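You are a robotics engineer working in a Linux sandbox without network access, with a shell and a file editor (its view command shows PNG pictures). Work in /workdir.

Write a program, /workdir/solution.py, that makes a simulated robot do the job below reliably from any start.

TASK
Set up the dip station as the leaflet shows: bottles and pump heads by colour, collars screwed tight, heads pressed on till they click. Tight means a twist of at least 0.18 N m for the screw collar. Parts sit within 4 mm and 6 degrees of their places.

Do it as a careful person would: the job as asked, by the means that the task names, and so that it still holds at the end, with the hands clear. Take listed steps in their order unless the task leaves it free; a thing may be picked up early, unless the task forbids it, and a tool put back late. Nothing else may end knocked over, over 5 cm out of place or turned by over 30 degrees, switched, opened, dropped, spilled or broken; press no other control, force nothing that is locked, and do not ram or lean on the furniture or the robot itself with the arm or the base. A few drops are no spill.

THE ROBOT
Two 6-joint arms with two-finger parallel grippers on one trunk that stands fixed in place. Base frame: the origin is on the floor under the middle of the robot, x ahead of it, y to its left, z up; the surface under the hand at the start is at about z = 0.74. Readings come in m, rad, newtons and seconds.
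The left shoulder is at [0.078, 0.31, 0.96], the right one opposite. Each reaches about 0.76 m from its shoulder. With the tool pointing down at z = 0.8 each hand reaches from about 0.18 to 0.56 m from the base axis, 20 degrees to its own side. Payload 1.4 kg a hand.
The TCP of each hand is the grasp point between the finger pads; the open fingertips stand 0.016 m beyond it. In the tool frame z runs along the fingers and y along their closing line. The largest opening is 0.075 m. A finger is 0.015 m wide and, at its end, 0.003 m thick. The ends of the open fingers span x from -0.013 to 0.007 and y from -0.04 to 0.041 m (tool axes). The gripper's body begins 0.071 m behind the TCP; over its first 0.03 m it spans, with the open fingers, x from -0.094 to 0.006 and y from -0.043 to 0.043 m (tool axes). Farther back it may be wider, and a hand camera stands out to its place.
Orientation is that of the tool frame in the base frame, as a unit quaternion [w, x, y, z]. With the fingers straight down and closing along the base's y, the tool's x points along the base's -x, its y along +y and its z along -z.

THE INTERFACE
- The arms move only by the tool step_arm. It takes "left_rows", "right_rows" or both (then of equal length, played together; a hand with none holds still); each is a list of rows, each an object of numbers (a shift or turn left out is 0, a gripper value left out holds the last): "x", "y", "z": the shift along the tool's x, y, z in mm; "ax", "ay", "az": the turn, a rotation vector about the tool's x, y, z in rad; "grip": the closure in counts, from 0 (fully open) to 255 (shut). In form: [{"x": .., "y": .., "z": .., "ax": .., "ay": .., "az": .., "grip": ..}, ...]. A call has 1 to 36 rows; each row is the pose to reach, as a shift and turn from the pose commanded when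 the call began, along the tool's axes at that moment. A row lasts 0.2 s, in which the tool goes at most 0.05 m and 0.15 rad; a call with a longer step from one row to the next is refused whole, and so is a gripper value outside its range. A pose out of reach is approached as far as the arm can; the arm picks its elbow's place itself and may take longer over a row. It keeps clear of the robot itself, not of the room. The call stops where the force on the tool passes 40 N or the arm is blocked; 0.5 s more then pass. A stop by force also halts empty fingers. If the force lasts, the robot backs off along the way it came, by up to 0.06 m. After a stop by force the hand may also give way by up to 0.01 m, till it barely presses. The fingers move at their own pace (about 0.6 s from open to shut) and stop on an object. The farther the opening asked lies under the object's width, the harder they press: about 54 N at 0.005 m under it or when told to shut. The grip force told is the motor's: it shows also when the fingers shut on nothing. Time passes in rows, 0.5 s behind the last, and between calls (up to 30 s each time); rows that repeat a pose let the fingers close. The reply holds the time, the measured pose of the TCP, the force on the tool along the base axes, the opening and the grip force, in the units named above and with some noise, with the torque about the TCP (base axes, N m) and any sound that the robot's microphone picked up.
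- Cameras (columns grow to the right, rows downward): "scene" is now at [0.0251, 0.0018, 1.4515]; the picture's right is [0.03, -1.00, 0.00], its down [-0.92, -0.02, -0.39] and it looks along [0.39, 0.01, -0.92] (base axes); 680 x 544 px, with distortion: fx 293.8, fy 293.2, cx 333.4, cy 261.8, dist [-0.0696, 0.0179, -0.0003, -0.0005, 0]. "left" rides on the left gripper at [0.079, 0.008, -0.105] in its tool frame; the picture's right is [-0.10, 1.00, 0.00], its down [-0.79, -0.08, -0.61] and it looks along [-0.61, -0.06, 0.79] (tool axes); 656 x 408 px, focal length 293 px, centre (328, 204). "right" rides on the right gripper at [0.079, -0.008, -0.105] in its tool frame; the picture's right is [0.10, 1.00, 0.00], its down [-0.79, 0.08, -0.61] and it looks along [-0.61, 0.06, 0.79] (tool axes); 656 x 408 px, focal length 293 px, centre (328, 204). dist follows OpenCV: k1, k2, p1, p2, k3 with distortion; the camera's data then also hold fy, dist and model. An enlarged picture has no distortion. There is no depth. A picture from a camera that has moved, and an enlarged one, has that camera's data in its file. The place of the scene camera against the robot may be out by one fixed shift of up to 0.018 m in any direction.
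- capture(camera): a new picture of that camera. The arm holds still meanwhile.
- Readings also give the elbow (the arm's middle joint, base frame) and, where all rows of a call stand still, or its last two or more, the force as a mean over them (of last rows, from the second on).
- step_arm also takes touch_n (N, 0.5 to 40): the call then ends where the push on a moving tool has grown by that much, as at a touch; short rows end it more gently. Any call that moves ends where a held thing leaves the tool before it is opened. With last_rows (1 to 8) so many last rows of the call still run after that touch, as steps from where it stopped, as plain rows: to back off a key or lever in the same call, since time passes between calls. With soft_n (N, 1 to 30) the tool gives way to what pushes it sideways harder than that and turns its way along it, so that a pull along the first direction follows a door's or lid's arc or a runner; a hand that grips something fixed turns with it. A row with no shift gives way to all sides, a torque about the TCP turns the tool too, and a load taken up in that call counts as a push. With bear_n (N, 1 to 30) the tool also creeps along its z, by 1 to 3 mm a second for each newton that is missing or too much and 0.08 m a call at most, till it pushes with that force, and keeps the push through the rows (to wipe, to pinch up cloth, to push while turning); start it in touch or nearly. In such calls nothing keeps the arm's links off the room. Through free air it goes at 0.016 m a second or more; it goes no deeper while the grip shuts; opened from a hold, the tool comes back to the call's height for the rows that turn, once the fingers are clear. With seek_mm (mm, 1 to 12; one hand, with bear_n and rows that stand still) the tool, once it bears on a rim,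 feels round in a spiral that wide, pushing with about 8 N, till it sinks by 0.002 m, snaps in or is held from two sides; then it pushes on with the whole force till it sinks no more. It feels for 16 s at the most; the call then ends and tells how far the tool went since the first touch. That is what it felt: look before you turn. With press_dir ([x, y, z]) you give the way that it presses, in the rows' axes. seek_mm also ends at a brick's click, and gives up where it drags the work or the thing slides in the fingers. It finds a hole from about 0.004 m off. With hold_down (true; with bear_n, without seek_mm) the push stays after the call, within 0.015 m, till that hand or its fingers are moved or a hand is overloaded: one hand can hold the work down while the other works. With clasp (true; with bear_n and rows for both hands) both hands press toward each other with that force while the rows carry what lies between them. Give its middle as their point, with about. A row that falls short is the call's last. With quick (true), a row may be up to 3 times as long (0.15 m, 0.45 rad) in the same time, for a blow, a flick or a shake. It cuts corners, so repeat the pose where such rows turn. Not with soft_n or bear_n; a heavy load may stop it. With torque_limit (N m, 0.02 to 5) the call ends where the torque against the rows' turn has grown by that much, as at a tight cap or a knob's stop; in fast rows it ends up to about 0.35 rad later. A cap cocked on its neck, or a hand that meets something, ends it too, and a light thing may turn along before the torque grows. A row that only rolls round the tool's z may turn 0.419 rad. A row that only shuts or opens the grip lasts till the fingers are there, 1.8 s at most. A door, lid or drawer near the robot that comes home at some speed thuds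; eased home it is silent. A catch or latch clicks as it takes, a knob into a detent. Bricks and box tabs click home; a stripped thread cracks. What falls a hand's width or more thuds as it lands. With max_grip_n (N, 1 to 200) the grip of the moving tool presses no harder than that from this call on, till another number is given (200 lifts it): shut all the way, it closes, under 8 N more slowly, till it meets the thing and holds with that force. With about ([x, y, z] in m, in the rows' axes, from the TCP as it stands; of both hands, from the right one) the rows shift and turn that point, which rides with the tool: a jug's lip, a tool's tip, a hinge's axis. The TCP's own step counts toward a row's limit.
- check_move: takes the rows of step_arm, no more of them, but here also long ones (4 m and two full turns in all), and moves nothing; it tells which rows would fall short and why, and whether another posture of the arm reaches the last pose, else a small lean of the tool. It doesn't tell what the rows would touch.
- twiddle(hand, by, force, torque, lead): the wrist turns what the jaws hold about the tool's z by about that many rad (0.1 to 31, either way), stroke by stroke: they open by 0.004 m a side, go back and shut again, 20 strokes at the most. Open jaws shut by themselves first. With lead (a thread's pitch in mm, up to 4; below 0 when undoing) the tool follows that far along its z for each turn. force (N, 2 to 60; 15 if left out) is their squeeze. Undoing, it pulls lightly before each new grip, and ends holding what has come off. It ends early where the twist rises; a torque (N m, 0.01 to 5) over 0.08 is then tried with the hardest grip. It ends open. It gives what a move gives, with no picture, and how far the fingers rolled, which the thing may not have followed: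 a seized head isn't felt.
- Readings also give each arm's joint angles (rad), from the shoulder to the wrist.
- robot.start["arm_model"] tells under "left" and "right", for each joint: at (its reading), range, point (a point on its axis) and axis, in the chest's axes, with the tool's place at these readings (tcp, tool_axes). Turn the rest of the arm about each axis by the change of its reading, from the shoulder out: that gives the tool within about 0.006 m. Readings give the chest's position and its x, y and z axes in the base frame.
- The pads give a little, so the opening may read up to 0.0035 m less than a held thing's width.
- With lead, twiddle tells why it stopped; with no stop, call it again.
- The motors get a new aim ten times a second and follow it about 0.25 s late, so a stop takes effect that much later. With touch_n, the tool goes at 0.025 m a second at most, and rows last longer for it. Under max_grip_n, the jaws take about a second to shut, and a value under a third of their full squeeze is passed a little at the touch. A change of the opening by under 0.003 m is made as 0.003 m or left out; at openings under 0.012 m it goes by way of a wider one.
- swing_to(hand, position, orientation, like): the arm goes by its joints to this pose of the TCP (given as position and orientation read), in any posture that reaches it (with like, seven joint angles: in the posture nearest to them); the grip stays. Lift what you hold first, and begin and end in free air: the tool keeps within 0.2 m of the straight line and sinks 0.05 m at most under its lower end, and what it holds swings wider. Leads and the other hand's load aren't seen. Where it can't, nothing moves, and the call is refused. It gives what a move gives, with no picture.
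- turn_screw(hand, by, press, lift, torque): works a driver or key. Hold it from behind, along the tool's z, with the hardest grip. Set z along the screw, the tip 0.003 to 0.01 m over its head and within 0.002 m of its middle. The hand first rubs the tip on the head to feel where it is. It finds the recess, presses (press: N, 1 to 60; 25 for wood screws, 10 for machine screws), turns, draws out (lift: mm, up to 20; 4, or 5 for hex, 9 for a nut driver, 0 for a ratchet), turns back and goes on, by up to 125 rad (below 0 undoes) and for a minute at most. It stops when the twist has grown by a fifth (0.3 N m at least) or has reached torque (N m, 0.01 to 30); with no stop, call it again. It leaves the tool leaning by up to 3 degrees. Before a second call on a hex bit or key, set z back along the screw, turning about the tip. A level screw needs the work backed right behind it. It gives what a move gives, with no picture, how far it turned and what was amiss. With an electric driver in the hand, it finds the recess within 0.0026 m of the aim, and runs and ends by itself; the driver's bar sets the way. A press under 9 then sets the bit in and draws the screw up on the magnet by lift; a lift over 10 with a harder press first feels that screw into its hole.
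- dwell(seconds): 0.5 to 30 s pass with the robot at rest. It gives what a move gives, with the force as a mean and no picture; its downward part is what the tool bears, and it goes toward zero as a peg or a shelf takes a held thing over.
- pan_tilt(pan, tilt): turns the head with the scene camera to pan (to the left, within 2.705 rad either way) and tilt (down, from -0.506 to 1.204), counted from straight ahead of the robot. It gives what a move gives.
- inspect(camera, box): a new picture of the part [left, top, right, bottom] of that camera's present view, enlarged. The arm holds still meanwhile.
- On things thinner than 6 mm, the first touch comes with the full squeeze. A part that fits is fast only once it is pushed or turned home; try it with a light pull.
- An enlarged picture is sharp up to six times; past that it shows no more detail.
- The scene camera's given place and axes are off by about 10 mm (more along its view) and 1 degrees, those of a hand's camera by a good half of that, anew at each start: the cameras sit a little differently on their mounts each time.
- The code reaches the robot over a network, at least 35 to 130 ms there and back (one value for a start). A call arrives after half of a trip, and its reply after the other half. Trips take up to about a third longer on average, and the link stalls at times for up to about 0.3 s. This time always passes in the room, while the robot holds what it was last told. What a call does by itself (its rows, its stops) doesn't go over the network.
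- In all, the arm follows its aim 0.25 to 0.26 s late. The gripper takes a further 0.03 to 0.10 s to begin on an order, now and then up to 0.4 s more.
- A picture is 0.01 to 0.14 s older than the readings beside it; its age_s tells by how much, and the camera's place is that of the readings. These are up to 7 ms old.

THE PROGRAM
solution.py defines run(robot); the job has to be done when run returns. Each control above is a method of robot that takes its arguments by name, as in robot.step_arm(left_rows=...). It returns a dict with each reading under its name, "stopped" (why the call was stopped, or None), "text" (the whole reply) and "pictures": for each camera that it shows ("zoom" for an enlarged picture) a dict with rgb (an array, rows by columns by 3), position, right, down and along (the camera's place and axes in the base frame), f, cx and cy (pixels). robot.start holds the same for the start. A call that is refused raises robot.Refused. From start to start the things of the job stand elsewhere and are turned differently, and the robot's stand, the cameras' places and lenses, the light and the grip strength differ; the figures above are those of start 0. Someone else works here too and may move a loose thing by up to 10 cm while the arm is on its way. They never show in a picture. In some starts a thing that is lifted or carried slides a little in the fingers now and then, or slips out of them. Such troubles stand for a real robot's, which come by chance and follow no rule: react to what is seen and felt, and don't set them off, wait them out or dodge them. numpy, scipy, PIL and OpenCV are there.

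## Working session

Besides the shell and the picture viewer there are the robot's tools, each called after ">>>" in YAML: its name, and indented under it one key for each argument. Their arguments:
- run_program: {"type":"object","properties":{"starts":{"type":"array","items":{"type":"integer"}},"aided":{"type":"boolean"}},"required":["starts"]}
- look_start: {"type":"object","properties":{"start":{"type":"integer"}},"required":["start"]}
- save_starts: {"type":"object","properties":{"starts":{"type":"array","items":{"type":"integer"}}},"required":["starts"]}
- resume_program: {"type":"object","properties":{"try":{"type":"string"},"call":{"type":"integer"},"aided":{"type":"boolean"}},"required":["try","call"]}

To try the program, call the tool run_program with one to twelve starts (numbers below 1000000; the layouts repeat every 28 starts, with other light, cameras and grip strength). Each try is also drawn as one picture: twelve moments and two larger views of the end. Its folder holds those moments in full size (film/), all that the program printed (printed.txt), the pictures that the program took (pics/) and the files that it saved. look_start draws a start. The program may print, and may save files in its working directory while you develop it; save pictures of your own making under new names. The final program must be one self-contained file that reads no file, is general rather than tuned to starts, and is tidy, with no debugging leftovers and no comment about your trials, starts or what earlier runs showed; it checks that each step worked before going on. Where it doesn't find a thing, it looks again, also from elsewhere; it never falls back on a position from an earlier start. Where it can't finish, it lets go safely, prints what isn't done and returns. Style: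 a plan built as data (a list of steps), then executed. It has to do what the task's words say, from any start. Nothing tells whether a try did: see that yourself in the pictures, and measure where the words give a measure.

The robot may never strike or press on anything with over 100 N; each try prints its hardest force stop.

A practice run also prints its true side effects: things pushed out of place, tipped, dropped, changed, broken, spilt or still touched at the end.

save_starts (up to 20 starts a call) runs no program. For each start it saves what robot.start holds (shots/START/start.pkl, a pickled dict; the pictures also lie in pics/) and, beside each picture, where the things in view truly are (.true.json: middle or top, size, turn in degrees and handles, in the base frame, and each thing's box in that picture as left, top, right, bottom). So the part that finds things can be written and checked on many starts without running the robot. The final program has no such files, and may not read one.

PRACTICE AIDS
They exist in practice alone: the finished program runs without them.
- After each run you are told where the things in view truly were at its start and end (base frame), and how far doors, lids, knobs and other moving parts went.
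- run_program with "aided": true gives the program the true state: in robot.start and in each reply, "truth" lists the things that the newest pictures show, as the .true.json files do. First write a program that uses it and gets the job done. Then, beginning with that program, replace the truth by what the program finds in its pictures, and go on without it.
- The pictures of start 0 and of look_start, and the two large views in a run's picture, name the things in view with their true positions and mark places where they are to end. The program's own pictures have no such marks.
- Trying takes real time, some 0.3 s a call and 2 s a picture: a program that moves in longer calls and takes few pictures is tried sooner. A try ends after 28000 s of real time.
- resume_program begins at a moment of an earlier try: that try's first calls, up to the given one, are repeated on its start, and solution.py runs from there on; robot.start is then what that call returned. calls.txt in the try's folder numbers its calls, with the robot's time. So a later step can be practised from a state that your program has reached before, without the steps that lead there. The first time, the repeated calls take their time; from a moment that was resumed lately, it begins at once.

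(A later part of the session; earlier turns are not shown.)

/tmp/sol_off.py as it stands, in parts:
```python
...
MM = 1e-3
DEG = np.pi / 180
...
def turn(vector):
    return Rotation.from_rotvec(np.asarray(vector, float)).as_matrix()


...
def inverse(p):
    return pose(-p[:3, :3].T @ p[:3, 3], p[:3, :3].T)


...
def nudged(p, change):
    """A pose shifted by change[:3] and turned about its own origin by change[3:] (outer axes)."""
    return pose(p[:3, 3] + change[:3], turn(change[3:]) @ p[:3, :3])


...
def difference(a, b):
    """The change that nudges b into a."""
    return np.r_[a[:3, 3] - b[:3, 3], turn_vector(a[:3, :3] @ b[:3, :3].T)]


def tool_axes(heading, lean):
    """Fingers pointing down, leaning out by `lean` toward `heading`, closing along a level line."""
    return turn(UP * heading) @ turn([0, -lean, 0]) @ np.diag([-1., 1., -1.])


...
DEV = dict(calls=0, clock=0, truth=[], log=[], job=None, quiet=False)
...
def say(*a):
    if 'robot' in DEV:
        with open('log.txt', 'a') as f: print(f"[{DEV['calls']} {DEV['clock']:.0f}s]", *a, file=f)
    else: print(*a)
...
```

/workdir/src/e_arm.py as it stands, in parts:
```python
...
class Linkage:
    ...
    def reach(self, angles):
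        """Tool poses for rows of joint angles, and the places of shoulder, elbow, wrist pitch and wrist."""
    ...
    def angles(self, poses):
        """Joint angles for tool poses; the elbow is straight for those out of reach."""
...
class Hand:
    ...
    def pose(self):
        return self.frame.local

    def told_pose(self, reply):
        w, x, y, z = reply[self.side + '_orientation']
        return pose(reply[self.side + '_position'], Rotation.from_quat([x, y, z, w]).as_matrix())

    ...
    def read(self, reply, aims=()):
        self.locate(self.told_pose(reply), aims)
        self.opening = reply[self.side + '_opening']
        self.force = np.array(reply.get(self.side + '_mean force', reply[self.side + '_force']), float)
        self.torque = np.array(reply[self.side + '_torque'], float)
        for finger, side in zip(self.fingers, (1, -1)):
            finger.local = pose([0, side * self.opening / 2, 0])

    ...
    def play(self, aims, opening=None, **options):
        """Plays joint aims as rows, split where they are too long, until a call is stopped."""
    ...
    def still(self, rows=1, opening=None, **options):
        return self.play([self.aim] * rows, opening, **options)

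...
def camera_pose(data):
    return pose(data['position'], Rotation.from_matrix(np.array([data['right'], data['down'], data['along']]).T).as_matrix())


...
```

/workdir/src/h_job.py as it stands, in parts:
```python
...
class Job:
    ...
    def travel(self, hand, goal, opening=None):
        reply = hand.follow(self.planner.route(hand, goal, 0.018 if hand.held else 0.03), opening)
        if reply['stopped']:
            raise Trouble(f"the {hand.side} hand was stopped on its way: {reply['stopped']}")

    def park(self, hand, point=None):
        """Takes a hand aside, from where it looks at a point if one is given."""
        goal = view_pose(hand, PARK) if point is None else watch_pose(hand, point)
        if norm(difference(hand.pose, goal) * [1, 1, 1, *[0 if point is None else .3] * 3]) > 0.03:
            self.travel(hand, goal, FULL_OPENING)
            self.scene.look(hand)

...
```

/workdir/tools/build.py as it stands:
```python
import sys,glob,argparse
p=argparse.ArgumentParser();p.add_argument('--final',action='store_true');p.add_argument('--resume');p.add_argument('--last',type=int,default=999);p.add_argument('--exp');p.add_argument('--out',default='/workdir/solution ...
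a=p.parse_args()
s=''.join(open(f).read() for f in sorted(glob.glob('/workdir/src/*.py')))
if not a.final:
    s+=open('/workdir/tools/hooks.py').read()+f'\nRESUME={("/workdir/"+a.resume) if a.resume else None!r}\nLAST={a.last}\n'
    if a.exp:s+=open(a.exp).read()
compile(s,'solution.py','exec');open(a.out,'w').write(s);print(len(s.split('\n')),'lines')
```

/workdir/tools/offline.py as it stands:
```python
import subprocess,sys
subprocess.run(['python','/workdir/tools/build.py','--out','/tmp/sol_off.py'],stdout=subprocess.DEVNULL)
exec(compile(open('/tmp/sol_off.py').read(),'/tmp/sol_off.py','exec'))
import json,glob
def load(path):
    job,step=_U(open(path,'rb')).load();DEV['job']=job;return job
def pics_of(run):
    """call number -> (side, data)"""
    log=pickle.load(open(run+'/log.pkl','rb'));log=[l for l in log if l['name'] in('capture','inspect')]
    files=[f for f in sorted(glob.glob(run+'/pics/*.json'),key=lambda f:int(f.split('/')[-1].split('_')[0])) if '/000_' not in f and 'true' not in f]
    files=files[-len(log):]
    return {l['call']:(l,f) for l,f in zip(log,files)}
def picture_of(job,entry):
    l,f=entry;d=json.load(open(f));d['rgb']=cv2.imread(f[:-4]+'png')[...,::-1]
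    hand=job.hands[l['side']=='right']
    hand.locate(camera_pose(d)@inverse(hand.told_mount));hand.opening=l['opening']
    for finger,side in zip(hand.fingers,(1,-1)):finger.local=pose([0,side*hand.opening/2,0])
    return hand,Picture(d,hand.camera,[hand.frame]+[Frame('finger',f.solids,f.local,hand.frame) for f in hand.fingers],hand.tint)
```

```bash
cd /workdir && echo == 6; sed -n '/STEP 1 /,/STEP 2 /p' runs/026_start6/log.txt | grep -v look | cut -c1-190; sed -n '/STEP 16 /,$p' runs/026_start6/log.txt | grep -v "look" | cut -c1-170
```

```text
== 6
[32 53s] STEP 1 pan
[32 53s] HOP pan right lean 30 True [555.8   6.4 745.9]
[34 59s]   confirm pan True 0.97 151 w0.86 m1.00 WIDE 1.00 148 w1.00 m1.00 moved [-0.5  2.9 -0.   0.  -0.  -0.2] err [0.1 1.9 0. ] yaw -0.3 tilt 0
[37 63s]   confirm pan True 0.98 204 w0.94 m1.00  moved [-0.1  1.2 -0.  -0.   0.   0. ] err [-0.2  2.8  0. ] yaw -0.3 tilt 0
[41 68s]   gripped 49.4 [ 1.1 -0.5  0.7  0.1  0.3 -0.3] [-0.   0.1  2.4]
[44 69s]   confirm pan True 0.97 208 w0.96 m1.00  moved [ 0.1  0.7  0.2 -0.2  0.   0.3] err [-0.5  4.5 -0.5] yaw -0.2 tilt 0
[47 74s]   confirm pan True 0.83 444 w0.67 m1.00  moved [-0.2 -3.5 -0.   0.4 -0.6 -0.2] err [ 0.2  0.  -0.1] yaw 0.4 tilt 1
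[47 74s]   line up [ 3.6 -4.6  6.8  0.8 -0.7 -0.6]
[53 80s]   confirm pan True 0.86 486 w0.72 m1.00  moved [-0.1 -0.8 -0.1  0.1  0.4 -0. ] err [-0.2 -0.9 -0.7] yaw 0.0 tilt 1
[53 80s]   line up [-3.3  0.1 -1.7 -0.1  0.5  0. ]
[61 88s]   confirm pan True 0.85 474 w0.68 m1.00  moved [ 0.2  0.4  0.2  0.1  0.1 -0.1] err [-0.7 -0.9 -0.4] yaw -0.1 tilt 0
[61 88s]   line up [-3.7 -2.  -3.5 -0.3  0.7 -0.1]
[68 97s]    robot: right stopped in row 5 (right hand): TOUCH 
[68 97s]   lowered [-2.  -1.4 11.8 -0.4  0.3  0. ] [3.4 1.9 4.4]
[69 114s]    robot: right  ['the right tool went since the first touch: [0.0028, 0.0012, -0.0046]']
[70 116s]    robot: right stopped in row 5 (right hand): TOUCH 
[70 116s]   lowered [ 0.6  2.3  6.9  4.7 -1.7  0. ] [3.  1.4 6.7]
[75 120s]   confirm pan True 0.61 216 w0.20 m1.00 WIDE 0.65 237 w0.52 m1.00 moved [ 1.7  6.8  2.8  0.  -0.3  0.2] err [-0.3  5.6 -2.1] yaw 0.1 tilt 2
[75 120s] SEATED pan [-0.5  7.7  2.8  0.  -0.3  0.1]
[75 120s] STEP 2 bottle
[658 1058s] STEP 16 head
[658 1058s] HOP green head right lean 40 True [629.1 -74.1 900.3]
[662 1069s]   confirm green head True 0.91 102 w0.84 m0.98  moved [ 0.  0.  0.  0. -0. -0.] err [-0.5 -0.9 -0.4] yaw -1.0 tilt 0
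[666 1074s]   confirm green head True 0.20 29 w0.01 m0.66 WIDE 0.62 88 w0.74 m0.87 moved [ 0.8 -5.8  0.   0.  -0.   6.7] err [ 1.1 -0.7 -0.4] yaw -2.3 tilt 0
[669 1078s]   gripped 28.299999999999997 [ 2.1  1.3  0.4  0.3 -0.2  0.7] [-0.6 -0.1  0.1]
[672 1080s]   confirm green head True 0.69 100 w0.82 m0.83  moved [-0.1 -0.1  0.5 -1.2 -1.2  9.8] err [ 0.2 -0.3  0.3] yaw -1.3 tilt 2
[675 1087s]   confirm green head True 0.61 172 w0.70 m0.84  moved [-0.4 -0.8  0.5 -0.4 -0.6  0.8] err [0.7 1.8 0.6] yaw -0.5 tilt 2
[675 1087s]   line up [ 0.9  3.5  6.4 -0.2 -0.3  1.5]
[683 1094s]   confirm green head True 0.63 172 w0.79 m0.84  moved [ 0.1 -0.3  0.1 -0.2 -0.3  0.3] err [1.1 1.6 0.4] yaw -0.1 tilt 3
[683 1094s]   line up [ 1.5 -1.2  0.2 -0.6 -0.1 -0.1]
[691 1101s]   confirm green head True 0.62 173 w0.77 m0.83  moved [ 0.3  0.  -0.1 -0.1 -0.3  0.1] err [0.3 1.5 0.4] yaw -0.1 tilt 2
[691 1101s]   line up [-0.3 -0.3 -0.8 -0.2 -0.  -0.1]
[692 1104s]    robot: right stopped in row 3 (right hand): TOUCH 
[692 1104s]   lowered [ 1.4  1.7 15.5  0.2 -0.3  0.2] [-2.4 -1.9 -1.4]
[694 1104s]   confirm green head True 0.62 174 w0.77 m0.84  moved [ 0.1 -0.  -0.  -0.1 -0.1  0. ] err [ 1.1  1.5 -0. ] yaw -0.7 tilt 2
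[694 1104s] ON [ 1.4  2.   3.9  0.1 -0.4  0.3]
[695 1107s]   press [2.  0.5 6.4]
[696 1108s]   press [-0.   0.1 10.6]
[697 1110s]   press [-0.6 -0.3 16.2]
[698 1111s]   press [-2.2 -0.4 19.4]
[699 1113s]   press [-0.7 -0.2 24.1]
[700 1114s]   press [-2.  -0.6 26.2]
[701 1116s]   press [-1.9 -0.2 32.9]
[704 1117s]   confirm green head True 0.33 84 w0.35 m0.80 WIDE 0.57 148 w0.71 m0.80 moved [ 1.6  0.7  1.2  2.7 -4.2  0.2] err [0.7 1.3 0.3] yaw -0.6 tilt 4
[707 1120s]   confirm green head True 0.62 169 w0.72 m0.81  moved [-0.2 -0.3  0.  -0.7  0.3  0.2] err [0.3 1.  0.3] yaw -0.5 tilt 2
[707 1120s]   line up [-6.  -0.5 -0.3  1.2 -2.1  0.5]
[715 1127s]   confirm green head True 0.60 157 w0.72 m0.82  moved [ 0.1 -0.   0.  -0.1 -0.1 -0.1] err [-0.   0.9 -0.2] yaw -0.3 tilt 1
[715 1127s]   line up [-0.8  0.1 -4.5 -0.3  0.2 -0.3]
[723 1134s]   confirm green head True 0.63 174 w0.75 m0.81  moved [ 0.1  0.  -0.2 -0.2 -0.1 -0. ] err [0.3 0.9 0.6] yaw -0.7 tilt 2
[723 1134s]   line up [ 1.7  3.5  8.8  0.6 -1.3  0.3]
[730 1142s]    robot: right stopped in row 4 (right hand): TOUCH 
[730 1142s]   lowered [ 2.1 -0.7 12.2  0.  -0.5 -0.1] [4.1 0.7 1.8]
[732 1142s]   confirm green head True 0.58 151 w0.72 m0.82  moved [ 0.  -0.1  0.1 -0.1 -0.1  0. ] err [ 0.8  0.7 -0. ] yaw -0.2 tilt 2
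[732 1142s] ON [ 2.2 -0.9 -0.  -0.1 -0.6 -0.2]
[733 1146s]   press [-1.4 -0.7  5.8]
[734 1147s]   press [ 0.5 -0.  13. ]
[735 1148s]   press [-2.1 -1.2 15.5]
[736 1150s]   press [-2.3 -1.5 20.9]
[737 1151s]   press [-2.  -1.5 24.4]
[738 1153s]   press [-1.9 -0.8 26.9]
[739 1154s]   press [-0.3 -0.3 33.7]
[742 1156s]   confirm green head True 0.62 172 w0.74 m0.83  moved [-0.3 -0.3  0.1 -0.2  0.1  0.1] err [1.  1.1 0.7] yaw -0.7 tilt 2
[745 1159s]   confirm green head True 0.57 157 w0.70 m0.83  moved [-0.1 -0.1  0.1 -0.1  0.1  0. ] err [ 0.4 -0.  -0.3] yaw -0.7 tilt 2
[745 1159s]   line up [ 1.8 -0.9 -0.3 -0.3 -0.6 -0.7]
[750 1164s]   confirm green head True 0.63 173 w0.76 m0.84  moved [-0.1 -0.1 -0.1 -0.2  0.   0. ] err [-0.1  0.6  0.2] yaw -0.9 tilt 1
[750 1164s]   line up [-0.9 -0.1 -1.1 -0.2  0.3  0.1]
[751 1166s]    robot: right stopped in row 2 (right hand): TOUCH 
[751 1166s]   lowered [-1.5 -1.4 10.9 -0.5  0.4 -0. ] [4.  1.  2.2]
[753 1166s]   confirm green head True 0.61 157 w0.78 m0.84  moved [-0.1 -0.1  0.1 -0.  -0.  -0. ] err [-0.1  0.6  0.2] yaw -0.1 tilt 1
[753 1166s] ON [-0.9 -1.3 -0.  -0.5  0.3 -0.1]
[754 1170s]    robot: right stopped in row 6 (right hand): TOUCH 
[754 1170s]   lowered [ 2.7 -0.2  9.4  0.  -1.  -0. ] [2.6 0.7 4.2]
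[756 1170s]   confirm green head True 0.58 150 w0.72 m0.83  moved [-0.3 -0.1  0.2 -0.  -0.  -0. ] err [-0.7  0.7 -0.1] yaw -1.2 tilt 1
[756 1170s] ON [ 1.7  0.  -1.9  0.2 -1.  -0.2]
[757 1173s]   press [1.2 0.1 7.2]
[758 1174s]   press [-0.3 -0.1 11.1]
[759 1176s]   press [-1.2 -0.3 15.2]
[760 1177s]    robot: right  ['heard: snap']
[760 1177s]   press [ 0.2 -0.2 17.8]
[763 1178s]   confirm green head True 0.57 147 w0.67 m0.84  moved [ 0.1  0.  -0.1 -0.1 -0.   0. ] err [ 0.1  0.5 -0.6] yaw -0.7 tilt 1
[768 1184s]   confirm green head True 0.82 188 w0.79 m0.96  moved [-0.3  0.3 -0.   0.8  0.8  0.4] err [1.  0.6 0.4] yaw -0.3 tilt 1
[768 1184s] HEAD [ -0.1   0.3 -10.    0.8   0.8   0.7]
[768 1184s] END
```

```bash
cd /workdir && cat > /tmp/an1.py <<'E'
import pickle,numpy as np,sys
np.set_printoptions(precision=1,suppress=True,linewidth=200)
F=np.array([1.2, 5.5, 1.5, 11, 10, 7.5]) * 1e-3;B=np.array([2.7, 1.6, 1, 1, 2.5, 1]) * 1e-3
log=pickle.load(open(sys.argv[1]+'/log.pkl','rb'));a,b=int(sys.argv[2]),int(sys.argv[3]);side=sys.argv[4]
prev=None
for l in log:
    if l['side']!=side: continue
    if prev is not None and a<=l['call']<=b and l['name']=='step_arm':
        base=prev['angles']+np.clip(prev['aim']-prev['angles'],-F-B,F+B)
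        print(l['call'],'cmd',(l['aim']-base)*1e3,'got',(l['angles']-prev['angles'])*1e3,'lead',(l['aim']-l['angles'])*1e3,l['force'])
    prev=l
E
python /tmp/an1.py runs/026_start6 45 68 right; echo; python /tmp/an1.py runs/026_start6 704 730 right; sed -n 50,53p runs/026_start6/calls.txt | cut -c1-300
```

```text
45 cmd [-505.7  227.6 -406.2  419.2 -287.9 -705. ] got [-504.1  225.2 -429.5  425.6 -278.7 -697.9] lead [ -1.9  -4.7  20.9   5.6 -11.4 -14.8] [-3.8 -1.5 -1.4]
48 cmd [ 19.   43.8 -43.4  33.6  26.8  -0.3] got [ 11.7  42.3 -50.6  38.   -3.8  -4.6] lead [ 5.4 -3.2  9.7  1.2 19.2 -4.2] [-3.6 -1.7 -0.8]
49 cmd [  1.1 -13.6  10.4 -22.1   7.3  15.5] got [ 3.3  0.   3.  -2.   9.6  0. ] lead [  1.7 -16.9   9.9 -18.9  10.2  11.3] [ 2.4  0.7 -1.6]
50 cmd [ -5.2  -9.7   7.2  -6.6 -11.6   4. ] got [ 0.  -8.4 12.9 -9.8  1.6  1.6] lead [-3.5 -8.4 -3.2 -8.8 -3.  10.9] [ 3.7  2.6 -1.8]
51 cmd [ -2.8  -1.2  -6.   17.7 -13.2   2.3] got [-1.5 -5.8  3.3 -3.5  0.   4. ] lead [ -4.8  -2.5 -11.8  12.4 -16.2   6.9] [-0.6  0.  -2.3]
54 cmd [ -2.3   8.   -4.8   0.9   9.7 -10.9] got [-1.2 -1.8 -5.   6.3 -1.2  1.4] lead [-5.   7.3 -2.3  6.6 -1.6 -5.5] [ 2.3  0.8 -1.6]
55 cmd [ -1.    0.4  -0.2 -23.6  11.3  -5. ] got [-0.5 -0.8 -6.2 -6.1  3.1 -0.9] lead [ -4.4   8.3   3.7 -10.9   6.7  -9.6] [-3.4 -2.2 -1.5]
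56 cmd [-0.4  1.4  5.9  6.4 -4.4 -1.1] got [-1.7  4.5 -8.3 -0.   0.  -2.4] lead [-2.6  4.  16.7 -4.5  2.3 -7.2] [0.7 0.7 0.4]
57 cmd [  3.1 -10.1  14.1   7.6  -4.2   4.7] got [ 0.  -2.2 30.2  3.1  0.   0. ] lead [  0.5  -4.  -13.6  -0.   -1.9  -2.5] [ 4.1  2.  -1.6]
58 cmd [  3.7  -1.1 -16.7  -4.3  -3.3   4.4] got [  0.3  -2.1 -30.    0.    0.    0. ] lead [ 3.9 -3.  10.7 -4.3 -5.2  1.9] [ 2.4  0.7 -0.5]
59 cmd [ 1.6  7.4 12.7 -1.1 -2.6  4.2] got [ 1.8 -0.3 31.1 -7.3  0.   0.8] lead [  3.6   4.7 -15.9   1.9  -7.8   5.3] [ 1.5  0.2 -1.1]
62 cmd [  0.3   2.9 -12.4   7.3   6.   -6.1] got [  1.   -1.4 -22.4  -0.1   0.    2. ] lead [ 2.8  9.   7.5  9.3 -1.8 -2.8] [-1.5 -0.3 -0.1]
63 cmd [ 0.4  2.2  9.5  4.8  6.5 -6.4] got [ 0.2  2.3 23.2  2.   0.  -0.8] lead [  3.    7.  -11.2  12.2   4.6  -8.4] [4.3 1.3 0. ]
64 cmd [ -0.1   0.2 -14.    0.7   6.9  -1. ] got [  0.    1.9 -24.6   5.3   0.   -1.3] lead [ 2.9  5.3  8.   7.4 11.5 -8.1] [-1.9 -0.8 -1.4]
65 cmd [ -0.   -5.5  10.2 -20.3   2.4   1.3] got [ 0.  -0.9  2.2 -9.9  0.6  0. ] lead [ 2.9  0.7 10.5 -2.9 13.3 -6.8] [ 0.4  0.7 -0.2]
66 cmd [ 0.  -2.1  7.9 21.   0.9  1.2] got [ 0.   0.   8.4  5.6  4.9 -0.2] lead [ 2.9 -1.4  2.  12.5  8.5 -5.5] [-2.3 -1.3 -0.9]
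67 cmd [  0.   -1.9  -1.1   0.6 -20.6   1.8] got [  0.9   0.  -14.5  17.2   0.    0. ] lead [  2.1  -3.3  15.4  -4.5 -12.1  -3.7] [ 0.3 -0.4 -1.8]
68 cmd [ -1.1   5.9  28.6 -23.1   8.8   4.9] got [  0.    0.9  30.1 -26.6  -0.7   0.2] lead [ 1.   1.6  1.  -1.  -2.5  1. ] [3.4 1.9 4.4]

705 cmd [ -0.3   5.3 -25.   39.   -0.4  -0.4] got [  0.   -0.6 -21.3  30.7  -1.8   2.4] lead [-2.   6.2 -5.5  2.3 -2.1 -3.7] [-3.3 -0.4 -1.7]
708 cmd [   0.3  110.  -216.3  159.9   23.9   14.9] got [   0.    99.6 -192.9  121.2   13.6    0.6] lead [ -1.7  16.6 -25.9  41.    8.2  10.6] [-2.1 -2.1 -0.7]
709 cmd [  3.6  14.3 -34.3  35.4 -18.4   5. ] got [  0.   24.7 -58.5  66.6   0.    6.2] lead [  1.9  -3.3  21.8 -19.2 -10.2   7.2] [-4.5 -1.4 -0.7]
710 cmd [  3.9 -13.2  22.  -29.9  -5.7  -3.5] got [ 3.  -6.1 16.4 -8.4 -2.9  0.9] lead [  2.7 -10.5   8.1 -33.5 -13.    2.9] [-3.  -0.7 -0.2]
711 cmd [ -2.6  -3.1   5.1 -21.2  -0.4  -6.5] got [ 0.   0.  -3.6 -5.7 -2.2  0. ] lead [  0.  -10.2  11.2 -27.5 -10.8  -3.6] [-4.2 -1.8 -0.6]
712 cmd [ -2.6  -3.1   8.6 -15.4   9.   -6.4] got [  0.    0.    8.4 -15.3   0.    0. ] lead [ -2.5 -10.2   2.7 -12.1  -1.7 -10. ] [-1.2 -1.1 -0.5]
713 cmd [-2.4 -2.9 -0.5  0.8  9.2 -1.6] got [ 0.  -1.2  8.5 -6.6  2.  -0.9] lead [-5.  -8.8 -6.5 -4.6  5.4 -9.2] [4.1 1.3 1.6]
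716 cmd [ -2.3   4.3 -18.1  28.6 -24.1  -4.3] got [ -1.7   0.  -23.2   6.8  -2.1  -0.7] lead [ -4.4  -2.8   2.6  17.2 -16.6 -12.1] [-3.  -1.  -0.6]
717 cmd [-0.4  4.2  5.4  5.1 -3.9 -3.3] got [ -3.3  -0.6  23.2   2.  -12.   -4.9] lead [ -1.    2.1 -15.3  15.1  -4.3  -6.9] [1.9 0.  0.4]
718 cmd [  6.8   6.3 -17.5   2.9  25.2   7.2] got [  1.7   3.4 -29.3   1.7   8.3  -0.8] lead [ 4.2  4.9  9.3 13.2 12.6  1.1] [-4.  -2.3  0.1]
719 cmd [ 1.4 -5.3 12.1  1.1  0.3 10.4] got [ 1.5  1.9  9.2 10.9  6.5  0. ] lead [ 3.8 -2.3  5.5  2.1  6.3 11.5] [-0.8 -0.4 -1. ]
720 cmd [ -0.2  -8.3   3.1 -24.1 -24.9   3.1] got [  0.4 -18.5  36.9 -21.5  -6.1   3.3] lead [  3.2   7.9 -31.3  -0.4 -12.5   8.3] [3.5 1.5 0.2]
721 cmd [ -0.9  14.9 -33.4  23.8   1.5   0.3] got [  0.    0.  -28.8  -4.4  -5.6   0. ] lead [ 2.3 22.  -7.2 27.8 -5.4  8.6] [-4.3 -1.6 -1. ]
724 cmd [-8.9 15.6 -3.4 13.6  7.6 -1.2] got [-2.  14.2  4.2 12.1 -1.7  0.4] lead [ -4.6   8.5 -10.2  13.5   3.9   6.9] [ 0.6 -0.3 -0.3]
725 cmd [-1.7  1.3 -7.4  1.5  8.5 -2.1] got [ -0.7  13.  -22.8  16.4   1.7   0.1] lead [-4.9 -4.6 12.8 -2.9 10.7  4.7] [1.  1.  0.6]
726 cmd [ -0.7 -14.4  15.7 -24.1   1.2  -1.3] got [  0.    3.7 -16.5   5.1   6.2   0. ] lead [ -4.6 -22.7  34.7 -32.2   5.7   3.4] [ 3.6  0.  -0.1]
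727 cmd [ -0.6 -15.7  32.4 -20.3 -24.   -0.7] got [ -2.7 -13.   36.6 -19.2  -8.2   0. ] lead [ -1.8  -9.8  -1.7 -13.  -10.1   2.7] [4.  1.3 0.4]
728 cmd [ 5.6 -2.9 -4.5 -1.2 14.   0.6] got [  0.  -11.7  12.3 -13.7  -1.1  -0.2] lead [  3.8   1.6 -18.5   0.5   4.9   3.5] [2.8 1.  1.3]
729 cmd [  2.6  14.1 -15.9  24.   11.5   1.7] got [  0.1   0.  -13.1   0.    2.7   0. ] lead [ 6.3 15.8 -5.3 24.5 13.6  5.2] [-2.8 -2.1 -0.5]
730 cmd [  0.1 -10.   37.8 -36.6  -5.6  -4.8] got [  1.3  -1.3  34.3 -23.6   4.4   0. ] lead [ 2.7 -1.6  1.  -1.   2.5  0.4] [4.1 0.7 1.8]
50 79.1 s step_arm
51 80.0 s step_arm
52 80.2 s capture
53 80.7 s inspect
```

```bash
cd /workdir && cat > /tmp/exp.py <<'E'

def experiment(job):
    sc=job.scene;hand=job.hands[1];robot=hand.robot
    goal=pose(sc.station.position+[-.10,-.06,.17],tool_axes(20*DEG,40*DEG))
    job.park(job.hands[0]);job.travel(hand,goal)
    def sample_(n,tag):
        out=[]
        for _ in range(n):
            r=robot.capture(camera='right');d=r['pictures']['right']
            a=hand.linkage.angles((camera_pose(d)@inverse(hand.told_mount))[None])[0]
            out.append((r.get('clock',0),*((a-hand.aim)*1e3)))
        out=np.array(out);say(tag,'first',(hand.readings-hand.aim)*1e3,'t',out[[0,-1],0]-DEV['clock'])
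        for j in (1,2,3):say('    j',j,out[:,1+j])
    sample_(10,'arrive')
    for d,rows,rest in (([0,0,10,0,0,0],1,0),([0,0,-10,0,0,0],1,0),([0,0,10,0,0,0],5,0),([0,0,-10,0,0,0],5,0),([0,8,0,0,0,0],1,0),([0,0,0,20,0,0],1,0)):
        hand.play([hand.aim+np.array(d)*1e-3*(k+1)/rows for k in range(rows)])
        sample_(10,str((d,rows)))
    for _ in range(6):
        hand.still(3);say('still',(hand.readings-hand.aim)*1e3)
E
python tools/build.py --resume runs/026_start6/ck_0032.pkl --exp /tmp/exp.py
```

```text
1681 lines
```

>>> resume_program:
  try: "026_start6"
  call: 32

```text
start 6: the program ran to its end; ended at 83 s after 83 calls; force stops 0; side effects: none; picture: runs/027_start6/film.png
truly, at the start (base frame, m): drip pan middle [0.361, 0.167, 0.752], turned -102.0 degrees; red dip bottle middle [0.657, 0.293, 0.801], turned -74.0 degrees; pump middle [0.628, -0.24, 0.826], turned -90.0 degrees; pump middle [0.628, -0.3, 0.826], turned -90.0 degrees; green dip bottle middle [0.57, 0.38, 0.801], turned -52.0 degrees; pump middle [0.628, -0.36, 0.826], turned -90.0 degrees; screw collar middle [0.403, -0.075, 0.749], turned -93.0 degrees; red pump head middle [0.315, -0.223, 0.752], turned -169.0 degrees; screw collar middle [0.518, -0.213, 0.749], turned -83.0 degrees; yellow pump head middle [0.444, -0.371, 0.752], turned -151.0 degrees; screw collar middle [0.518, -0.298, 0.749], turned -87.0 degrees; green pump head middle [0.409, -0.169, 0.752], turned 177.0 degrees
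truly, at the end (base frame, m): drip pan middle [0.361, 0.167, 0.752], turned -102.0 degrees; red dip bottle middle [0.657, 0.293, 0.801], turned -74.0 degrees; pump middle [0.628, -0.24, 0.826], turned -90.0 degrees; yellow dip bottle middle [0.532, 0.234, 0.801], turned -101.0 degrees; green dip bottle middle [0.57, 0.38, 0.801], turned -52.0 degrees; screw collar middle [0.403, -0.075, 0.749], turned -93.0 degrees; red pump head middle [0.315, -0.223, 0.752], turned -169.0 degrees; screw collar middle [0.518, -0.213, 0.749], turned -83.0 degrees; yellow pump head middle [0.444, -0.371, 0.752], turned -151.0 degrees; screw collar middle [0.518, -0.298, 0.749], turned -87.0 degrees; green pump head middle [0.409, -0.169, 0.752], turned 177.0 degrees; leaflet middle [0.814, 0.266, 0.873], turned -90.0 degrees
```

```bash
cd /workdir && grep -v look runs/027_start6/log.txt | cut -c1-170
```

```text
[32 0s] TRUTH []
[33 57s] arrive first [  2.1   1.1  -2.6  14.2 -11.5 -13.5] t [-56.8 -56.8]
[33 57s]     j 1 [0.4 0.1 0.2 0.2 0.2 0.5 0.5 0.4 0.4 0.4]
[33 57s]     j 2 [-3.  -3.  -3.2 -3.1 -3.1 -3.5 -3.5 -3.4 -3.4 -3.4]
[33 57s]     j 3 [12.9 12.9 12.9 12.9 12.8 12.9 12.9 12.8 12.8 12.8]
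[34 59s] ([0, 0, 10, 0, 0, 0], 1) first [  1.7   1.2  -6.8   9.6  -9.3 -12.3] t [-59.4 -59.4]
[34 59s]     j 1 [ 0.2 -0.  -0.  -0.   0.2  0.2  0.2  0.2  0.2  0.3]
[34 59s]     j 2 [-4.9 -4.5 -4.5 -4.5 -4.4 -4.4 -4.5 -4.5 -4.5 -4.6]
[34 59s]     j 3 [9.  9.  9.  9.  8.8 8.8 8.9 8.9 9.  9.1]
[35 62s] ([0, 0, -10, 0, 0, 0], 1) first [  1.4   2.2  -2.1   9.   -9.3 -11.1] t [-61.9 -61.9]
[35 62s]     j 1 [1.9 2.2 2.1 2.1 2.2 2.2 2.1 2.1 2.4 2.4]
[35 62s]     j 2 [-4.4 -4.8 -5.  -5.  -5.2 -5.2 -5.1 -5.1 -5.5 -5.5]
[35 62s]     j 3 [8.9 8.9 9.3 9.3 9.2 9.2 9.1 9.1 9.2 9.2]
[36 65s] ([0, 0, 10, 0, 0, 0], 5) first [  2.2   1.5   9.2  -2.3 -11.  -12.7] t [-65.2 -65.2]
[36 65s]     j 1 [ 0.2  0.1  0.1 -0.1  0.1  0.1  0.   0.3  0.3  0.3]
[36 65s]     j 2 [8.4 8.5 8.5 8.4 8.1 8.2 8.3 7.8 7.9 7.9]
[36 65s]     j 3 [-1.  -1.2 -1.2 -1.  -0.9 -1.  -1.1 -1.  -1.1 -1.1]
[37 68s] ([0, 0, -10, 0, 0, 0], 5) first [  1.9   0.9   1.3  -3.9  -6.8 -10.7] t [-68.5 -68.5]
[37 68s]     j 1 [0.3 0.5 0.5 0.3 0.4 0.4 0.4 0.4 0.5 0.5]
[37 68s]     j 2 [-0.7 -0.5 -0.5 -0.3 -0.3 -0.4 -0.4 -0.4 -0.5 -0.5]
[37 68s]     j 3 [-0.7 -0.9 -0.9 -1.  -0.9 -0.9 -0.9 -0.8 -0.7 -0.7]
[38 71s] ([0, 8, 0, 0, 0, 0], 1) first [ -0.6  -5.6   1.3  -1.4  -9.8 -11.4] t [-71. -71.]
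[38 71s]     j 1 [-6.8 -6.8 -6.8 -6.8 -6.8 -6.8 -6.7 -6.7 -6.6 -6.6]
[38 71s]     j 2 [1.4 1.3 1.3 1.3 1.3 1.3 1.2 1.2 1.4 1.4]
[38 71s]     j 3 [-1.1 -1.  -1.  -1.  -1.  -1.  -0.8 -0.8 -1.2 -1.2]
[39 74s] ([0, 0, 0, 20, 0, 0], 1) first [  1.7  -6.3   9.2 -20.   -9.7 -10.5] t [-73.5 -73.5]
[39 74s]     j 1 [-6.4 -5.9 -5.7 -5.7 -5.7 -5.7 -5.7 -5.7 -5.7 -5.7]
[39 74s]     j 2 [3.4 1.9 1.5 1.1 1.1 1.1 1.1 1.1 1.2 1.2]
[39 74s]     j 3 [-10.1  -7.3  -5.9  -5.3  -5.3  -5.3  -5.3  -5.3  -5.4  -5.4]
[40 76s] still [  3.2  -3.7  -0.1  -4.5  -6.1 -11.4]
[41 78s] still [  3.5  -4.8   2.5  -7.7  -5.2 -11.5]
[42 79s] still [  3.6  -4.4   1.4  -7.1  -5.2 -11.5]
[43 80s] still [  3.6  -4.4   1.4  -7.1  -5.2 -11.5]
[44 82s] still [  3.5  -4.1   1.   -6.9  -5.3 -11.6]
[45 83s] still [  3.7  -3.9   0.7  -6.8  -5.1 -11.4]
[45 83s] END
```

```bash
cd /workdir && cat > /tmp/exp.py <<'E'

def experiment(job):
    sc=job.scene;hand=job.hands[1];robot=hand.robot
    goal=pose(sc.station.position+[-.06,-.06,.17],tool_axes(20*DEG,40*DEG))
    job.park(job.hands[0]);job.travel(hand,goal)
    def now():
        d=robot.capture(camera='right')['pictures']['right']
        return hand.linkage.angles((camera_pose(d)@inverse(hand.told_mount))[None])[0]
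    rng=np.random.default_rng(1);home=hand.aim.copy();out=[]
    def go(aim,rows,rest,tag):
        a0=hand.aim;t0=DEV['clock']
        hand.play([a0+(aim-a0)*(k+1)/rows for k in range(rows)]+[aim]*rest)
        first=hand.readings;time.sleep(.6);out.append(dict(tag=tag,rows=rows,rest=rest,aim=aim,first=first,late=now(),dt=DEV['clock']-t0))
    go(home,1,4,'home')
    for j,amp in ((2,10),(2,4),(3,30),(1,12)):
        for rows,rest in ((1,0),(5,0),(1,5)):
            for s in (1,0,-1,0):
                go(home+np.eye(6)[j]*amp*s*1e-3,rows,rest,f'j{j} {amp}')
    for rows,rest in ((1,0),(1,3),(5,0),(5,3)):
        for k in range(8):
            p=nudged(hand.linkage.reach(home[None])[0][0],np.r_[rng.normal(size=3)*3*MM,0,0,0])
            go(hand.linkage.angles(p[None])[0],rows,rest,'cart')
    pickle.dump((home,out,hand.linkage.reach(home[None])[0][0]),open('id.pkl','wb'))
E
python tools/build.py --resume runs/026_start6/ck_0032.pkl --exp /tmp/exp.py
```

```text
1685 lines
```

>>> resume_program:
  try: "026_start6"
  call: 32

```text
start 6: the program ran to its end; ended at 241 s after 163 calls; force stops 0; side effects: none; picture: runs/028_start6/film.png
truly, at the start (base frame, m): drip pan middle [0.361, 0.167, 0.752], turned -102.0 degrees; red dip bottle middle [0.657, 0.293, 0.801], turned -74.0 degrees; pump middle [0.628, -0.24, 0.826], turned -90.0 degrees; pump middle [0.628, -0.3, 0.826], turned -90.0 degrees; green dip bottle middle [0.57, 0.38, 0.801], turned -52.0 degrees; pump middle [0.628, -0.36, 0.826], turned -90.0 degrees; screw collar middle [0.403, -0.075, 0.749], turned -93.0 degrees; red pump head middle [0.315, -0.223, 0.752], turned -169.0 degrees; screw collar middle [0.518, -0.213, 0.749], turned -83.0 degrees; yellow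 pump head middle [0.444, -0.371, 0.752], turned -151.0 degrees; screw collar middle [0.518, -0.298, 0.749], turned -87.0 degrees; green pump head middle [0.409, -0.169, 0.752], turned 177.0 degrees
truly, at the end (base frame, m): drip pan middle [0.361, 0.167, 0.752], turned -102.0 degrees; red dip bottle middle [0.657, 0.293, 0.801], turned -74.0 degrees; pump middle [0.628, -0.24, 0.826], turned -90.0 degrees; yellow dip bottle middle [0.532, 0.234, 0.801], turned -101.0 degrees; pump middle [0.628, -0.3, 0.826], turned -90.0 degrees; green dip bottle middle [0.57, 0.38, 0.801], turned -52.0 degrees; pump middle [0.628, -0.36, 0.826], turned -90.0 degrees; screw collar middle [0.403, -0.075, 0.749], turned -93.0 degrees; red pump head middle [0.315, -0.223, 0.752], turned -169.0 degrees; screw collar middle [0.518, -0.213, 0.749], turned -83.0 degrees; yellow pump head middle [0.444, -0.371, 0.752], turned -151.0 degrees; screw collar middle [0.518, -0.298, 0.749], turned -87.0 degrees; green pump head middle [0.409, -0.169, 0.752], turned 177.0 degrees; leaflet middle [0.814, 0.266, 0.873], turned -90.0 degrees
```

```bash
cd /workdir && python - <<'E'
import pickle,numpy as np
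np.set_printoptions(precision=0,suppress=True,linewidth=200,formatter={'float':lambda v:'%4.0f'%v})
home,out,P=pickle.load(open('runs/028_start6/id.pkl','rb'));print(home*1e3)
for o in out[:49]:print(o['tag'],o['rows'],o['rest'],'%.1f'%o['dt'],(o['aim']-home)[1:4]*1e3,(o['first']-home)[1:4]*1e3,(o['late']-home)*1e3)
E
```

```text
[ 491  586 1203  594   75  179]
home 1 4 1.6 [   0    0    0] [   0   -1   11] [   2    0   -4   12   -9   -8]
j2 10 1 0 1.7 [   0   10    0] [  -0    7    4] [   2    0    4    7   -9   -8]
j2 10 1 0 1.6 [   0    0    0] [   1   -1    5] [   3    0   -5    7   -7   -8]
j2 10 1 0 1.7 [   0  -10    0] [  -0   -7    4] [   3   -1   -9    6   -7   -8]
j2 10 1 0 1.6 [   0    0    0] [  -1    6    3] [   3   -1    4    4   -6   -8]
j2 10 5 0 2.5 [   0   10    0] [  -1   14   -3] [   3   -1   11    1   -6   -8]
j2 10 5 0 2.4 [   0    0    0] [   1   -1    0] [   2    0   -3    2   -7   -8]
j2 10 5 0 2.4 [   0  -10    0] [  -2   -7   -4] [   2   -1  -11    2   -7   -8]
j2 10 5 0 2.5 [   0    0    0] [   0    5    1] [   3   -2    7   -0   -6   -8]
j2 10 1 5 2.6 [   0   10    0] [   2   10    1] [   3   -0   11    0   -6   -7]
j2 10 1 5 2.6 [   0    0    0] [   1    6   -1] [   2    0    5    1   -6   -7]
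j2 10 1 5 2.6 [   0  -10    0] [   1  -10   -0] [   2   -0  -10    0   -6   -7]
j2 10 1 5 2.6 [   0    0    0] [  -0    3   -3] [   4   -0    0    0   -5   -7]
j2 4 1 0 1.7 [   0    4    0] [  -1   12   -1] [   3   -1   11    0   -5   -7]
j2 4 1 0 1.6 [   0    0    0] [   1    5   -1] [   3   -0    3    1   -5   -7]
j2 4 1 0 1.6 [   0   -4    0] [   1   -7   -1] [   3    1   -8    1   -6   -7]
j2 4 1 0 1.7 [   0    0    0] [   1   -6   -2] [   3    0   -8    1   -6   -7]
j2 4 5 0 2.4 [   0    4    0] [  -0   13   -0] [   4   -1   13   -1   -5   -6]
j2 4 5 0 2.4 [   0    0    0] [   1    5   -1] [   4   -0    4    0   -5   -7]
j2 4 5 0 2.4 [   0   -4    0] [   1   -4   -2] [   3    1   -7    1   -5   -7]
j2 4 5 0 2.5 [   0    0    0] [   3   -7    2] [   3    1   -6    1   -5   -7]
j2 4 1 5 2.7 [   0    4    0] [   0    9   -3] [   3   -1    8   -0   -5   -7]
j2 4 1 5 2.6 [   0    0    0] [   1    2   -2] [   3    1   -1    0   -5   -6]
j2 4 1 5 2.6 [   0   -4    0] [   2   -7   -0] [   4    1   -7   -0   -5   -6]
j2 4 1 5 2.6 [   0    0    0] [   3   -7    2] [   4    2   -6   -0   -5   -7]
j3 30 1 0 1.7 [   0    0   30] [   0    4   14] [   3   -0    4   16   -5   -7]
j3 30 1 0 1.6 [   0    0    0] [   1    2   12] [   3   -0    2   11   -4   -6]
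j3 30 1 0 1.6 [   0    0  -30] [   2    1  -14] [   2   -0    3  -21   -5   -6]
j3 30 1 0 1.7 [   0    0    0] [   2    2  -14] [   1    1    1   -9   -6   -7]
j3 30 5 0 2.4 [   0    0   30] [   1    7    8] [   0   -0    8   10   -7   -7]
j3 30 5 0 2.5 [   0    0    0] [   2   -1   12] [  -0    0   -0   11   -6   -7]
j3 30 5 0 2.4 [   0    0  -30] [   1   -1  -18] [   3    1   -4  -18   -5   -6]
j3 30 5 0 2.4 [   0    0    0] [  -1    6  -12] [   1    1    0   -7   -6   -7]
j3 30 1 5 2.7 [   0    0   30] [   1    5    9] [   2    1    4   10   -6   -7]
j3 30 1 5 2.6 [   0    0    0] [   4   -7   12] [   2    3   -6   12   -5   -6]
j3 30 1 5 2.7 [   0    0  -30] [   4   -1  -22] [   1    2    1  -23   -6   -6]
j3 30 1 5 2.6 [   0    0    0] [   3    2  -15] [   3    2    1  -14   -5   -7]
j1 12 1 0 1.6 [  12    0    0] [  11    4  -15] [   4   10    3  -13   -5   -6]
j1 12 1 0 1.6 [   0    0    0] [   8    4  -12] [   4    7    2  -10   -4   -6]
j1 12 1 0 1.7 [ -12    0    0] [  -7    6   -6] [   4   -7    4   -5   -4   -5]
j1 12 1 0 1.6 [   0    0    0] [  -6    6   -8] [   2   -5    5   -6   -5   -5]
j1 12 5 0 2.4 [  12    0    0] [   9    6   -8] [   5    8    3   -5   -3   -5]
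j1 12 5 0 2.5 [   0    0    0] [   6   -0   -7] [   4    6   -4   -2   -3   -6]
j1 12 5 0 2.4 [ -12    0    0] [  -5    6   -3] [   2   -6    4   -1   -4   -6]
j1 12 5 0 2.4 [   0    0    0] [  -4    6   -4] [   3   -3    3   -1   -4   -6]
j1 12 1 5 2.6 [  12    0    0] [  10    8   -3] [   2    9    7   -3   -5   -6]
j1 12 1 5 2.7 [   0    0    0] [   8    1   -1] [   2    7    1   -1   -4   -6]
j1 12 1 5 2.6 [ -12    0    0] [  -2   -3   -1] [   2   -3   -2   -2   -5   -6]
j1 12 1 5 2.6 [   0    0    0] [   2   -1   -3] [   3   -0   -1   -2   -5   -6]
```

```bash
cd /workdir && cat > /tmp/an2.py <<'E'
exec(open('/workdir/tools/offline.py').read())
job=load('runs/026_start6/ck_0032.pkl');L=job.hands[1].linkage
np.set_printoptions(precision=1,suppress=True,linewidth=200,formatter={'float':lambda v:'%5.1f'%v})
home,out,P=pickle.load(open('runs/028_start6/id.pkl','rb'))
fk=lambda a:L.reach(a[None])[0][0]
print(np.array([difference(fk(home+1e-3*e),P)[:3]*1e4 for e in np.eye(6)]).T)
pa=home
for o in out[49:]:
    print(o['rows'],o['rest'],'step',(o['aim']-pa)[:4]*1e3,'err',(o['late']-o['aim'])[:5]*1e3,'cart',difference(fk(o['late']),fk(o['aim']))[:3]*1e3,'first-late',difference(fk(o['first']),fk(o['late']))[:3]*1e3);pa=o['aim']
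E
python /tmp/an2.py
```

```text
[[ -2.5  -0.3  -2.3  -1.8   0.8  -0.1]
 [  4.8  -0.2  -1.2  -1.0  -1.5   0.4]
 [  0.0  -5.3  -3.8  -1.3   0.0   0.0]]
1 0 step [  3.6   7.5 -16.0   8.7] err [  1.6  -2.1   2.7 -10.5  -6.6] cart [  0.5   2.1   1.4] first-late [ -0.1   0.1  -0.7]
1 0 step [  5.6 -17.0  25.6  -8.3] err [  4.6   6.0   1.2  -0.9  -8.1] cart [ -2.0   2.8  -3.5] first-late [  1.6  -0.7  -0.3]
1 0 step [ -4.2   6.3  -9.0   2.4] err [  4.4   0.8   9.6  -3.7  -5.9] cart [ -3.0   1.8  -3.6] first-late [ -0.1  -0.2  -0.7]
1 0 step [ -5.7   5.1 -10.2   4.8] err [  5.6  -3.2  10.1  -8.3  -2.7] cart [ -2.3   2.6  -1.1] first-late [ -0.3  -0.3  -0.8]
1 0 step [  2.1  -9.1  27.0 -17.8] err [  3.6   3.7   6.5   3.2  -4.1] cart [ -3.4   0.9  -4.8] first-late [ -0.3  -0.2  -0.8]
1 0 step [ -2.9  14.6 -25.5  10.8] err [  4.9  -8.8  16.6  -8.3  -2.1] cart [ -3.3   1.4  -0.6] first-late [ -0.4  -0.3  -0.7]
1 0 step [  2.5 -16.9  23.2  -6.2] err [  3.6   4.4   2.9  -0.4  -3.6] cart [ -1.9   1.6  -3.3] first-late [ -0.2  -0.0  -0.7]
1 0 step [  7.3  11.6 -30.6  19.5] err [  3.2  -6.0  11.4 -15.1  -8.3] cart [ -1.0   2.5   0.7] first-late [  0.6   0.2  -0.3]
1 3 step [-10.8 -40.0  77.6 -38.2] err [  5.9   3.8   2.8   6.1  -1.2] cart [ -3.4   1.9  -3.8] first-late [  0.2  -0.2  -0.9]
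1 3 step [  5.1  34.2 -58.8  24.8] err [  5.4  -6.5  11.6 -17.3  -4.2] cart [ -0.9   3.3   1.3] first-late [  0.1  -0.0  -0.4]
1 3 step [-15.2  20.9 -25.9   4.3] err [  5.8 -10.0  11.6 -13.6   4.5] cart [ -1.0   2.4   2.7] first-late [ -0.1  -0.3  -0.4]
1 3 step [ 10.2   6.6 -23.3  17.3] err [  3.5 -10.0  13.4 -15.6  -1.6] cart [ -0.9   1.9   2.3] first-late [  0.1  -0.2  -0.9]
1 3 step [ -5.4 -38.7  67.8 -29.4] err [  3.7   1.5   8.0   4.4   0.8] cart [ -3.6   0.2  -4.4] first-late [  0.1   0.2  -0.7]
1 3 step [  0.5  11.1  -7.3  -3.8] err [  2.6  -6.4  14.2   2.0   0.6] cart [ -4.0  -0.7  -2.3] first-late [ -0.3  -0.2  -0.6]
1 3 step [  2.2  -1.9  -4.1   6.2] err [  2.9  -4.8  11.6  -3.2  -0.1] cart [ -2.6   0.3  -1.5] first-late [ -0.0  -0.2  -0.8]
1 3 step [  5.1   8.3  -8.4   0.3] err [  1.5  -5.6  10.5  -4.6  -2.9] cart [ -1.9   0.3  -0.4] first-late [ -0.1  -0.2  -0.9]
5 0 step [  3.3   7.9 -22.8  15.0] err [  3.8  -7.9  12.4 -16.9  -4.8] cart [ -0.7   2.5   1.7] first-late [ -0.2  -0.0  -0.7]
5 0 step [  3.4 -13.5  31.5 -17.8] err [  3.7   3.1   6.8   0.8  -6.5] cart [ -3.2   1.4  -4.4] first-late [  0.2  -0.4  -0.5]
5 0 step [-15.5   3.9 -23.3  18.5] err [  4.0  -1.4  12.1 -15.3   1.1] cart [ -0.9   1.9  -1.8] first-late [  0.3   0.2  -0.6]
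5 0 step [  1.7  -7.2  26.4 -19.1] err [  3.7   3.0   7.0   2.9   0.8] cart [ -3.1   0.5  -4.6] first-late [  0.2   0.1  -0.4]
5 0 step [  8.5  11.1  -9.6  -1.0] err [  1.2  -5.6   9.5   3.2  -4.1] cart [ -3.1  -0.5  -1.1] first-late [  0.0  -0.1  -0.7]
5 0 step [  3.2 -13.9  15.8  -1.7] err [  3.8   4.9   6.8   3.1  -5.7] cart [ -3.6   1.1  -5.6] first-late [ -0.3  -0.0  -0.6]
5 0 step [ -0.9  20.4 -18.0  -2.4] err [  4.3  -8.8  12.6   2.8  -5.0] cart [ -4.5   0.9  -0.6] first-late [ -0.1   0.1  -0.6]
5 0 step [  2.6  -0.8 -15.2  16.2] err [  4.5  -6.1  12.8 -12.4  -6.0] cart [ -2.0   2.5  -0.0] first-late [ -0.2  -0.2  -0.6]
5 3 step [  0.6 -15.3  17.6  -2.3] err [  4.2   3.6   7.9  -9.2  -6.8] cart [ -1.8   2.5  -3.7] first-late [ -0.1   0.2  -0.7]
5 3 step [-11.5  16.3  -4.7 -12.2] err [  3.9  -4.3   6.7   0.6  -0.3] cart [ -2.5   1.1  -0.3] first-late [ -0.2  -0.1  -0.6]
5 3 step [  2.5 -17.1  -0.2  17.5] err [  3.2   6.7   4.6 -13.4  -1.7] cart [  0.2   2.3  -3.4] first-late [ -0.0  -0.0  -0.8]
5 3 step [ -7.7   1.9  21.1 -23.4] err [  3.7   4.4   6.7   2.7   2.5] cart [ -3.0   0.3  -5.2] first-late [ -0.0   0.2  -0.4]
5 3 step [ 11.1  18.6 -36.7  18.6] err [  1.0  -6.2   9.7 -15.3  -3.7] cart [  0.3   1.2   1.6] first-late [ -0.2  -0.1  -0.4]
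5 3 step [  1.4 -13.5   8.1   5.5] err [  4.5   3.5   2.6 -12.5  -3.9] cart [  0.2   3.4  -1.2] first-late [ -0.0  -0.1  -0.6]
5 3 step [ -3.7   9.6  -8.4  -1.4] err [  4.8  -4.5  10.2 -11.6  -2.0] cart [ -1.4   2.5   0.0] first-late [  0.3  -0.2  -0.8]
5 3 step [  8.0  -1.4  28.5 -26.6] err [  4.2  -2.3   7.5   3.4  -6.1] cart [ -3.7   1.3  -2.1] first-late [ -0.1  -0.2  -0.6]
```

```bash
cd /workdir && cat > /tmp/exp.py <<'E'

def experiment(job):
    sc=job.scene;hand=job.hands[1];robot=hand.robot
    goal=pose(sc.station.position+[-.06,-.06,.17],tool_axes(20*DEG,40*DEG))
    job.park(job.hands[0]);job.travel(hand,goal)
    def go(rows):
        r=robot.step_arm(right_rows=rows);return hand.linkage.angles(hand.told_pose(r)[None])[0],r
    a0,r=go([{}]*3);say(r['text'][:900])
    def series(tag,rows,n):
        out=np.array([go(rows)[0]-a0 for _ in range(n)])*1e3;say(tag)
        for j in (1,2,3):say('   j',j,' '.join('%3.0f'%v for v in out[:,j]))
    series('still',[{}]*2,16)
    series('z+0.2',[{'z':.2}]*2,24)
    series('z-0.2',[{'z':-.2}]*2,24)
    series('x+0.3',[{'x':.3}]*2,24)
    series('x-0.3',[{'x':-.3}]*2,24)
    series('ay+.002',[{'ay':.002}]*2,24)
    series('ay-.002',[{'ay':-.002}]*2,24)
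    series('there and back',[{'z':2},{'z':2},{},{}],16)
    A=hand.linkage.angles;P=hand.linkage.reach(a0[None])[0][0]
    say('per mm z',(A((P@pose([0,0,MM]))[None])[0]-a0)*1e3,'x',(A((P@pose([MM,0,0]))[None])[0]-a0)*1e3,'ay 2',(A((P@pose([0,0,0],turn([0,.002,0])))[None])[0]-a0)*1e3)
E
python tools/build.py --resume runs/026_start6/ck_0032.pkl --exp /tmp/exp.py
```

```text
1683 lines
```

>>> resume_program:
  try: "026_start6"
  call: 32

```text
start 6: the program ran to its end; ended at 252 s after 178 calls; force stops 0; side effects: none; picture: runs/029_start6/film.png
truly, at the start (base frame, m): drip pan middle [0.361, 0.167, 0.752], turned -102.0 degrees; red dip bottle middle [0.657, 0.293, 0.801], turned -74.0 degrees; pump middle [0.628, -0.24, 0.826], turned -90.0 degrees; pump middle [0.628, -0.3, 0.826], turned -90.0 degrees; green dip bottle middle [0.57, 0.38, 0.801], turned -52.0 degrees; pump middle [0.628, -0.36, 0.826], turned -90.0 degrees; screw collar middle [0.403, -0.075, 0.749], turned -93.0 degrees; red pump head middle [0.315, -0.223, 0.752], turned -169.0 degrees; screw collar middle [0.518, -0.213, 0.749], turned -83.0 degrees; yellow pump head middle [0.444, -0.371, 0.752], turned -151.0 degrees; screw collar middle [0.518, -0.298, 0.749], turned -87.0 degrees; green pump head middle [0.409, -0.169, 0.752], turned 177.0 degrees
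truly, at the end (base frame, m): drip pan middle [0.361, 0.167, 0.752], turned -102.0 degrees; red dip bottle middle [0.657, 0.293, 0.801], turned -74.0 degrees; pump middle [0.628, -0.24, 0.826], turned -90.0 degrees; yellow dip bottle middle [0.532, 0.234, 0.801], turned -101.0 degrees; pump middle [0.628, -0.3, 0.826], turned -90.0 degrees; green dip bottle middle [0.57, 0.38, 0.801], turned -52.0 degrees; pump middle [0.628, -0.36, 0.826], turned -90.0 degrees; screw collar middle [0.403, -0.075, 0.749], turned -93.0 degrees; red pump head middle [0.315, -0.223, 0.752], turned -169.0 degrees; screw collar middle [0.518, -0.213, 0.749], turned -83.0 degrees; yellow pump head middle [0.444, -0.371, 0.752], turned -151.0 degrees; screw collar middle [0.518, -0.298, 0.749], turned -87.0 degrees; green pump head middle [0.409, -0.169, 0.752], turned 177.0 degrees; leaflet middle [0.814, 0.266, 0.873], turned -90.0 degrees
```

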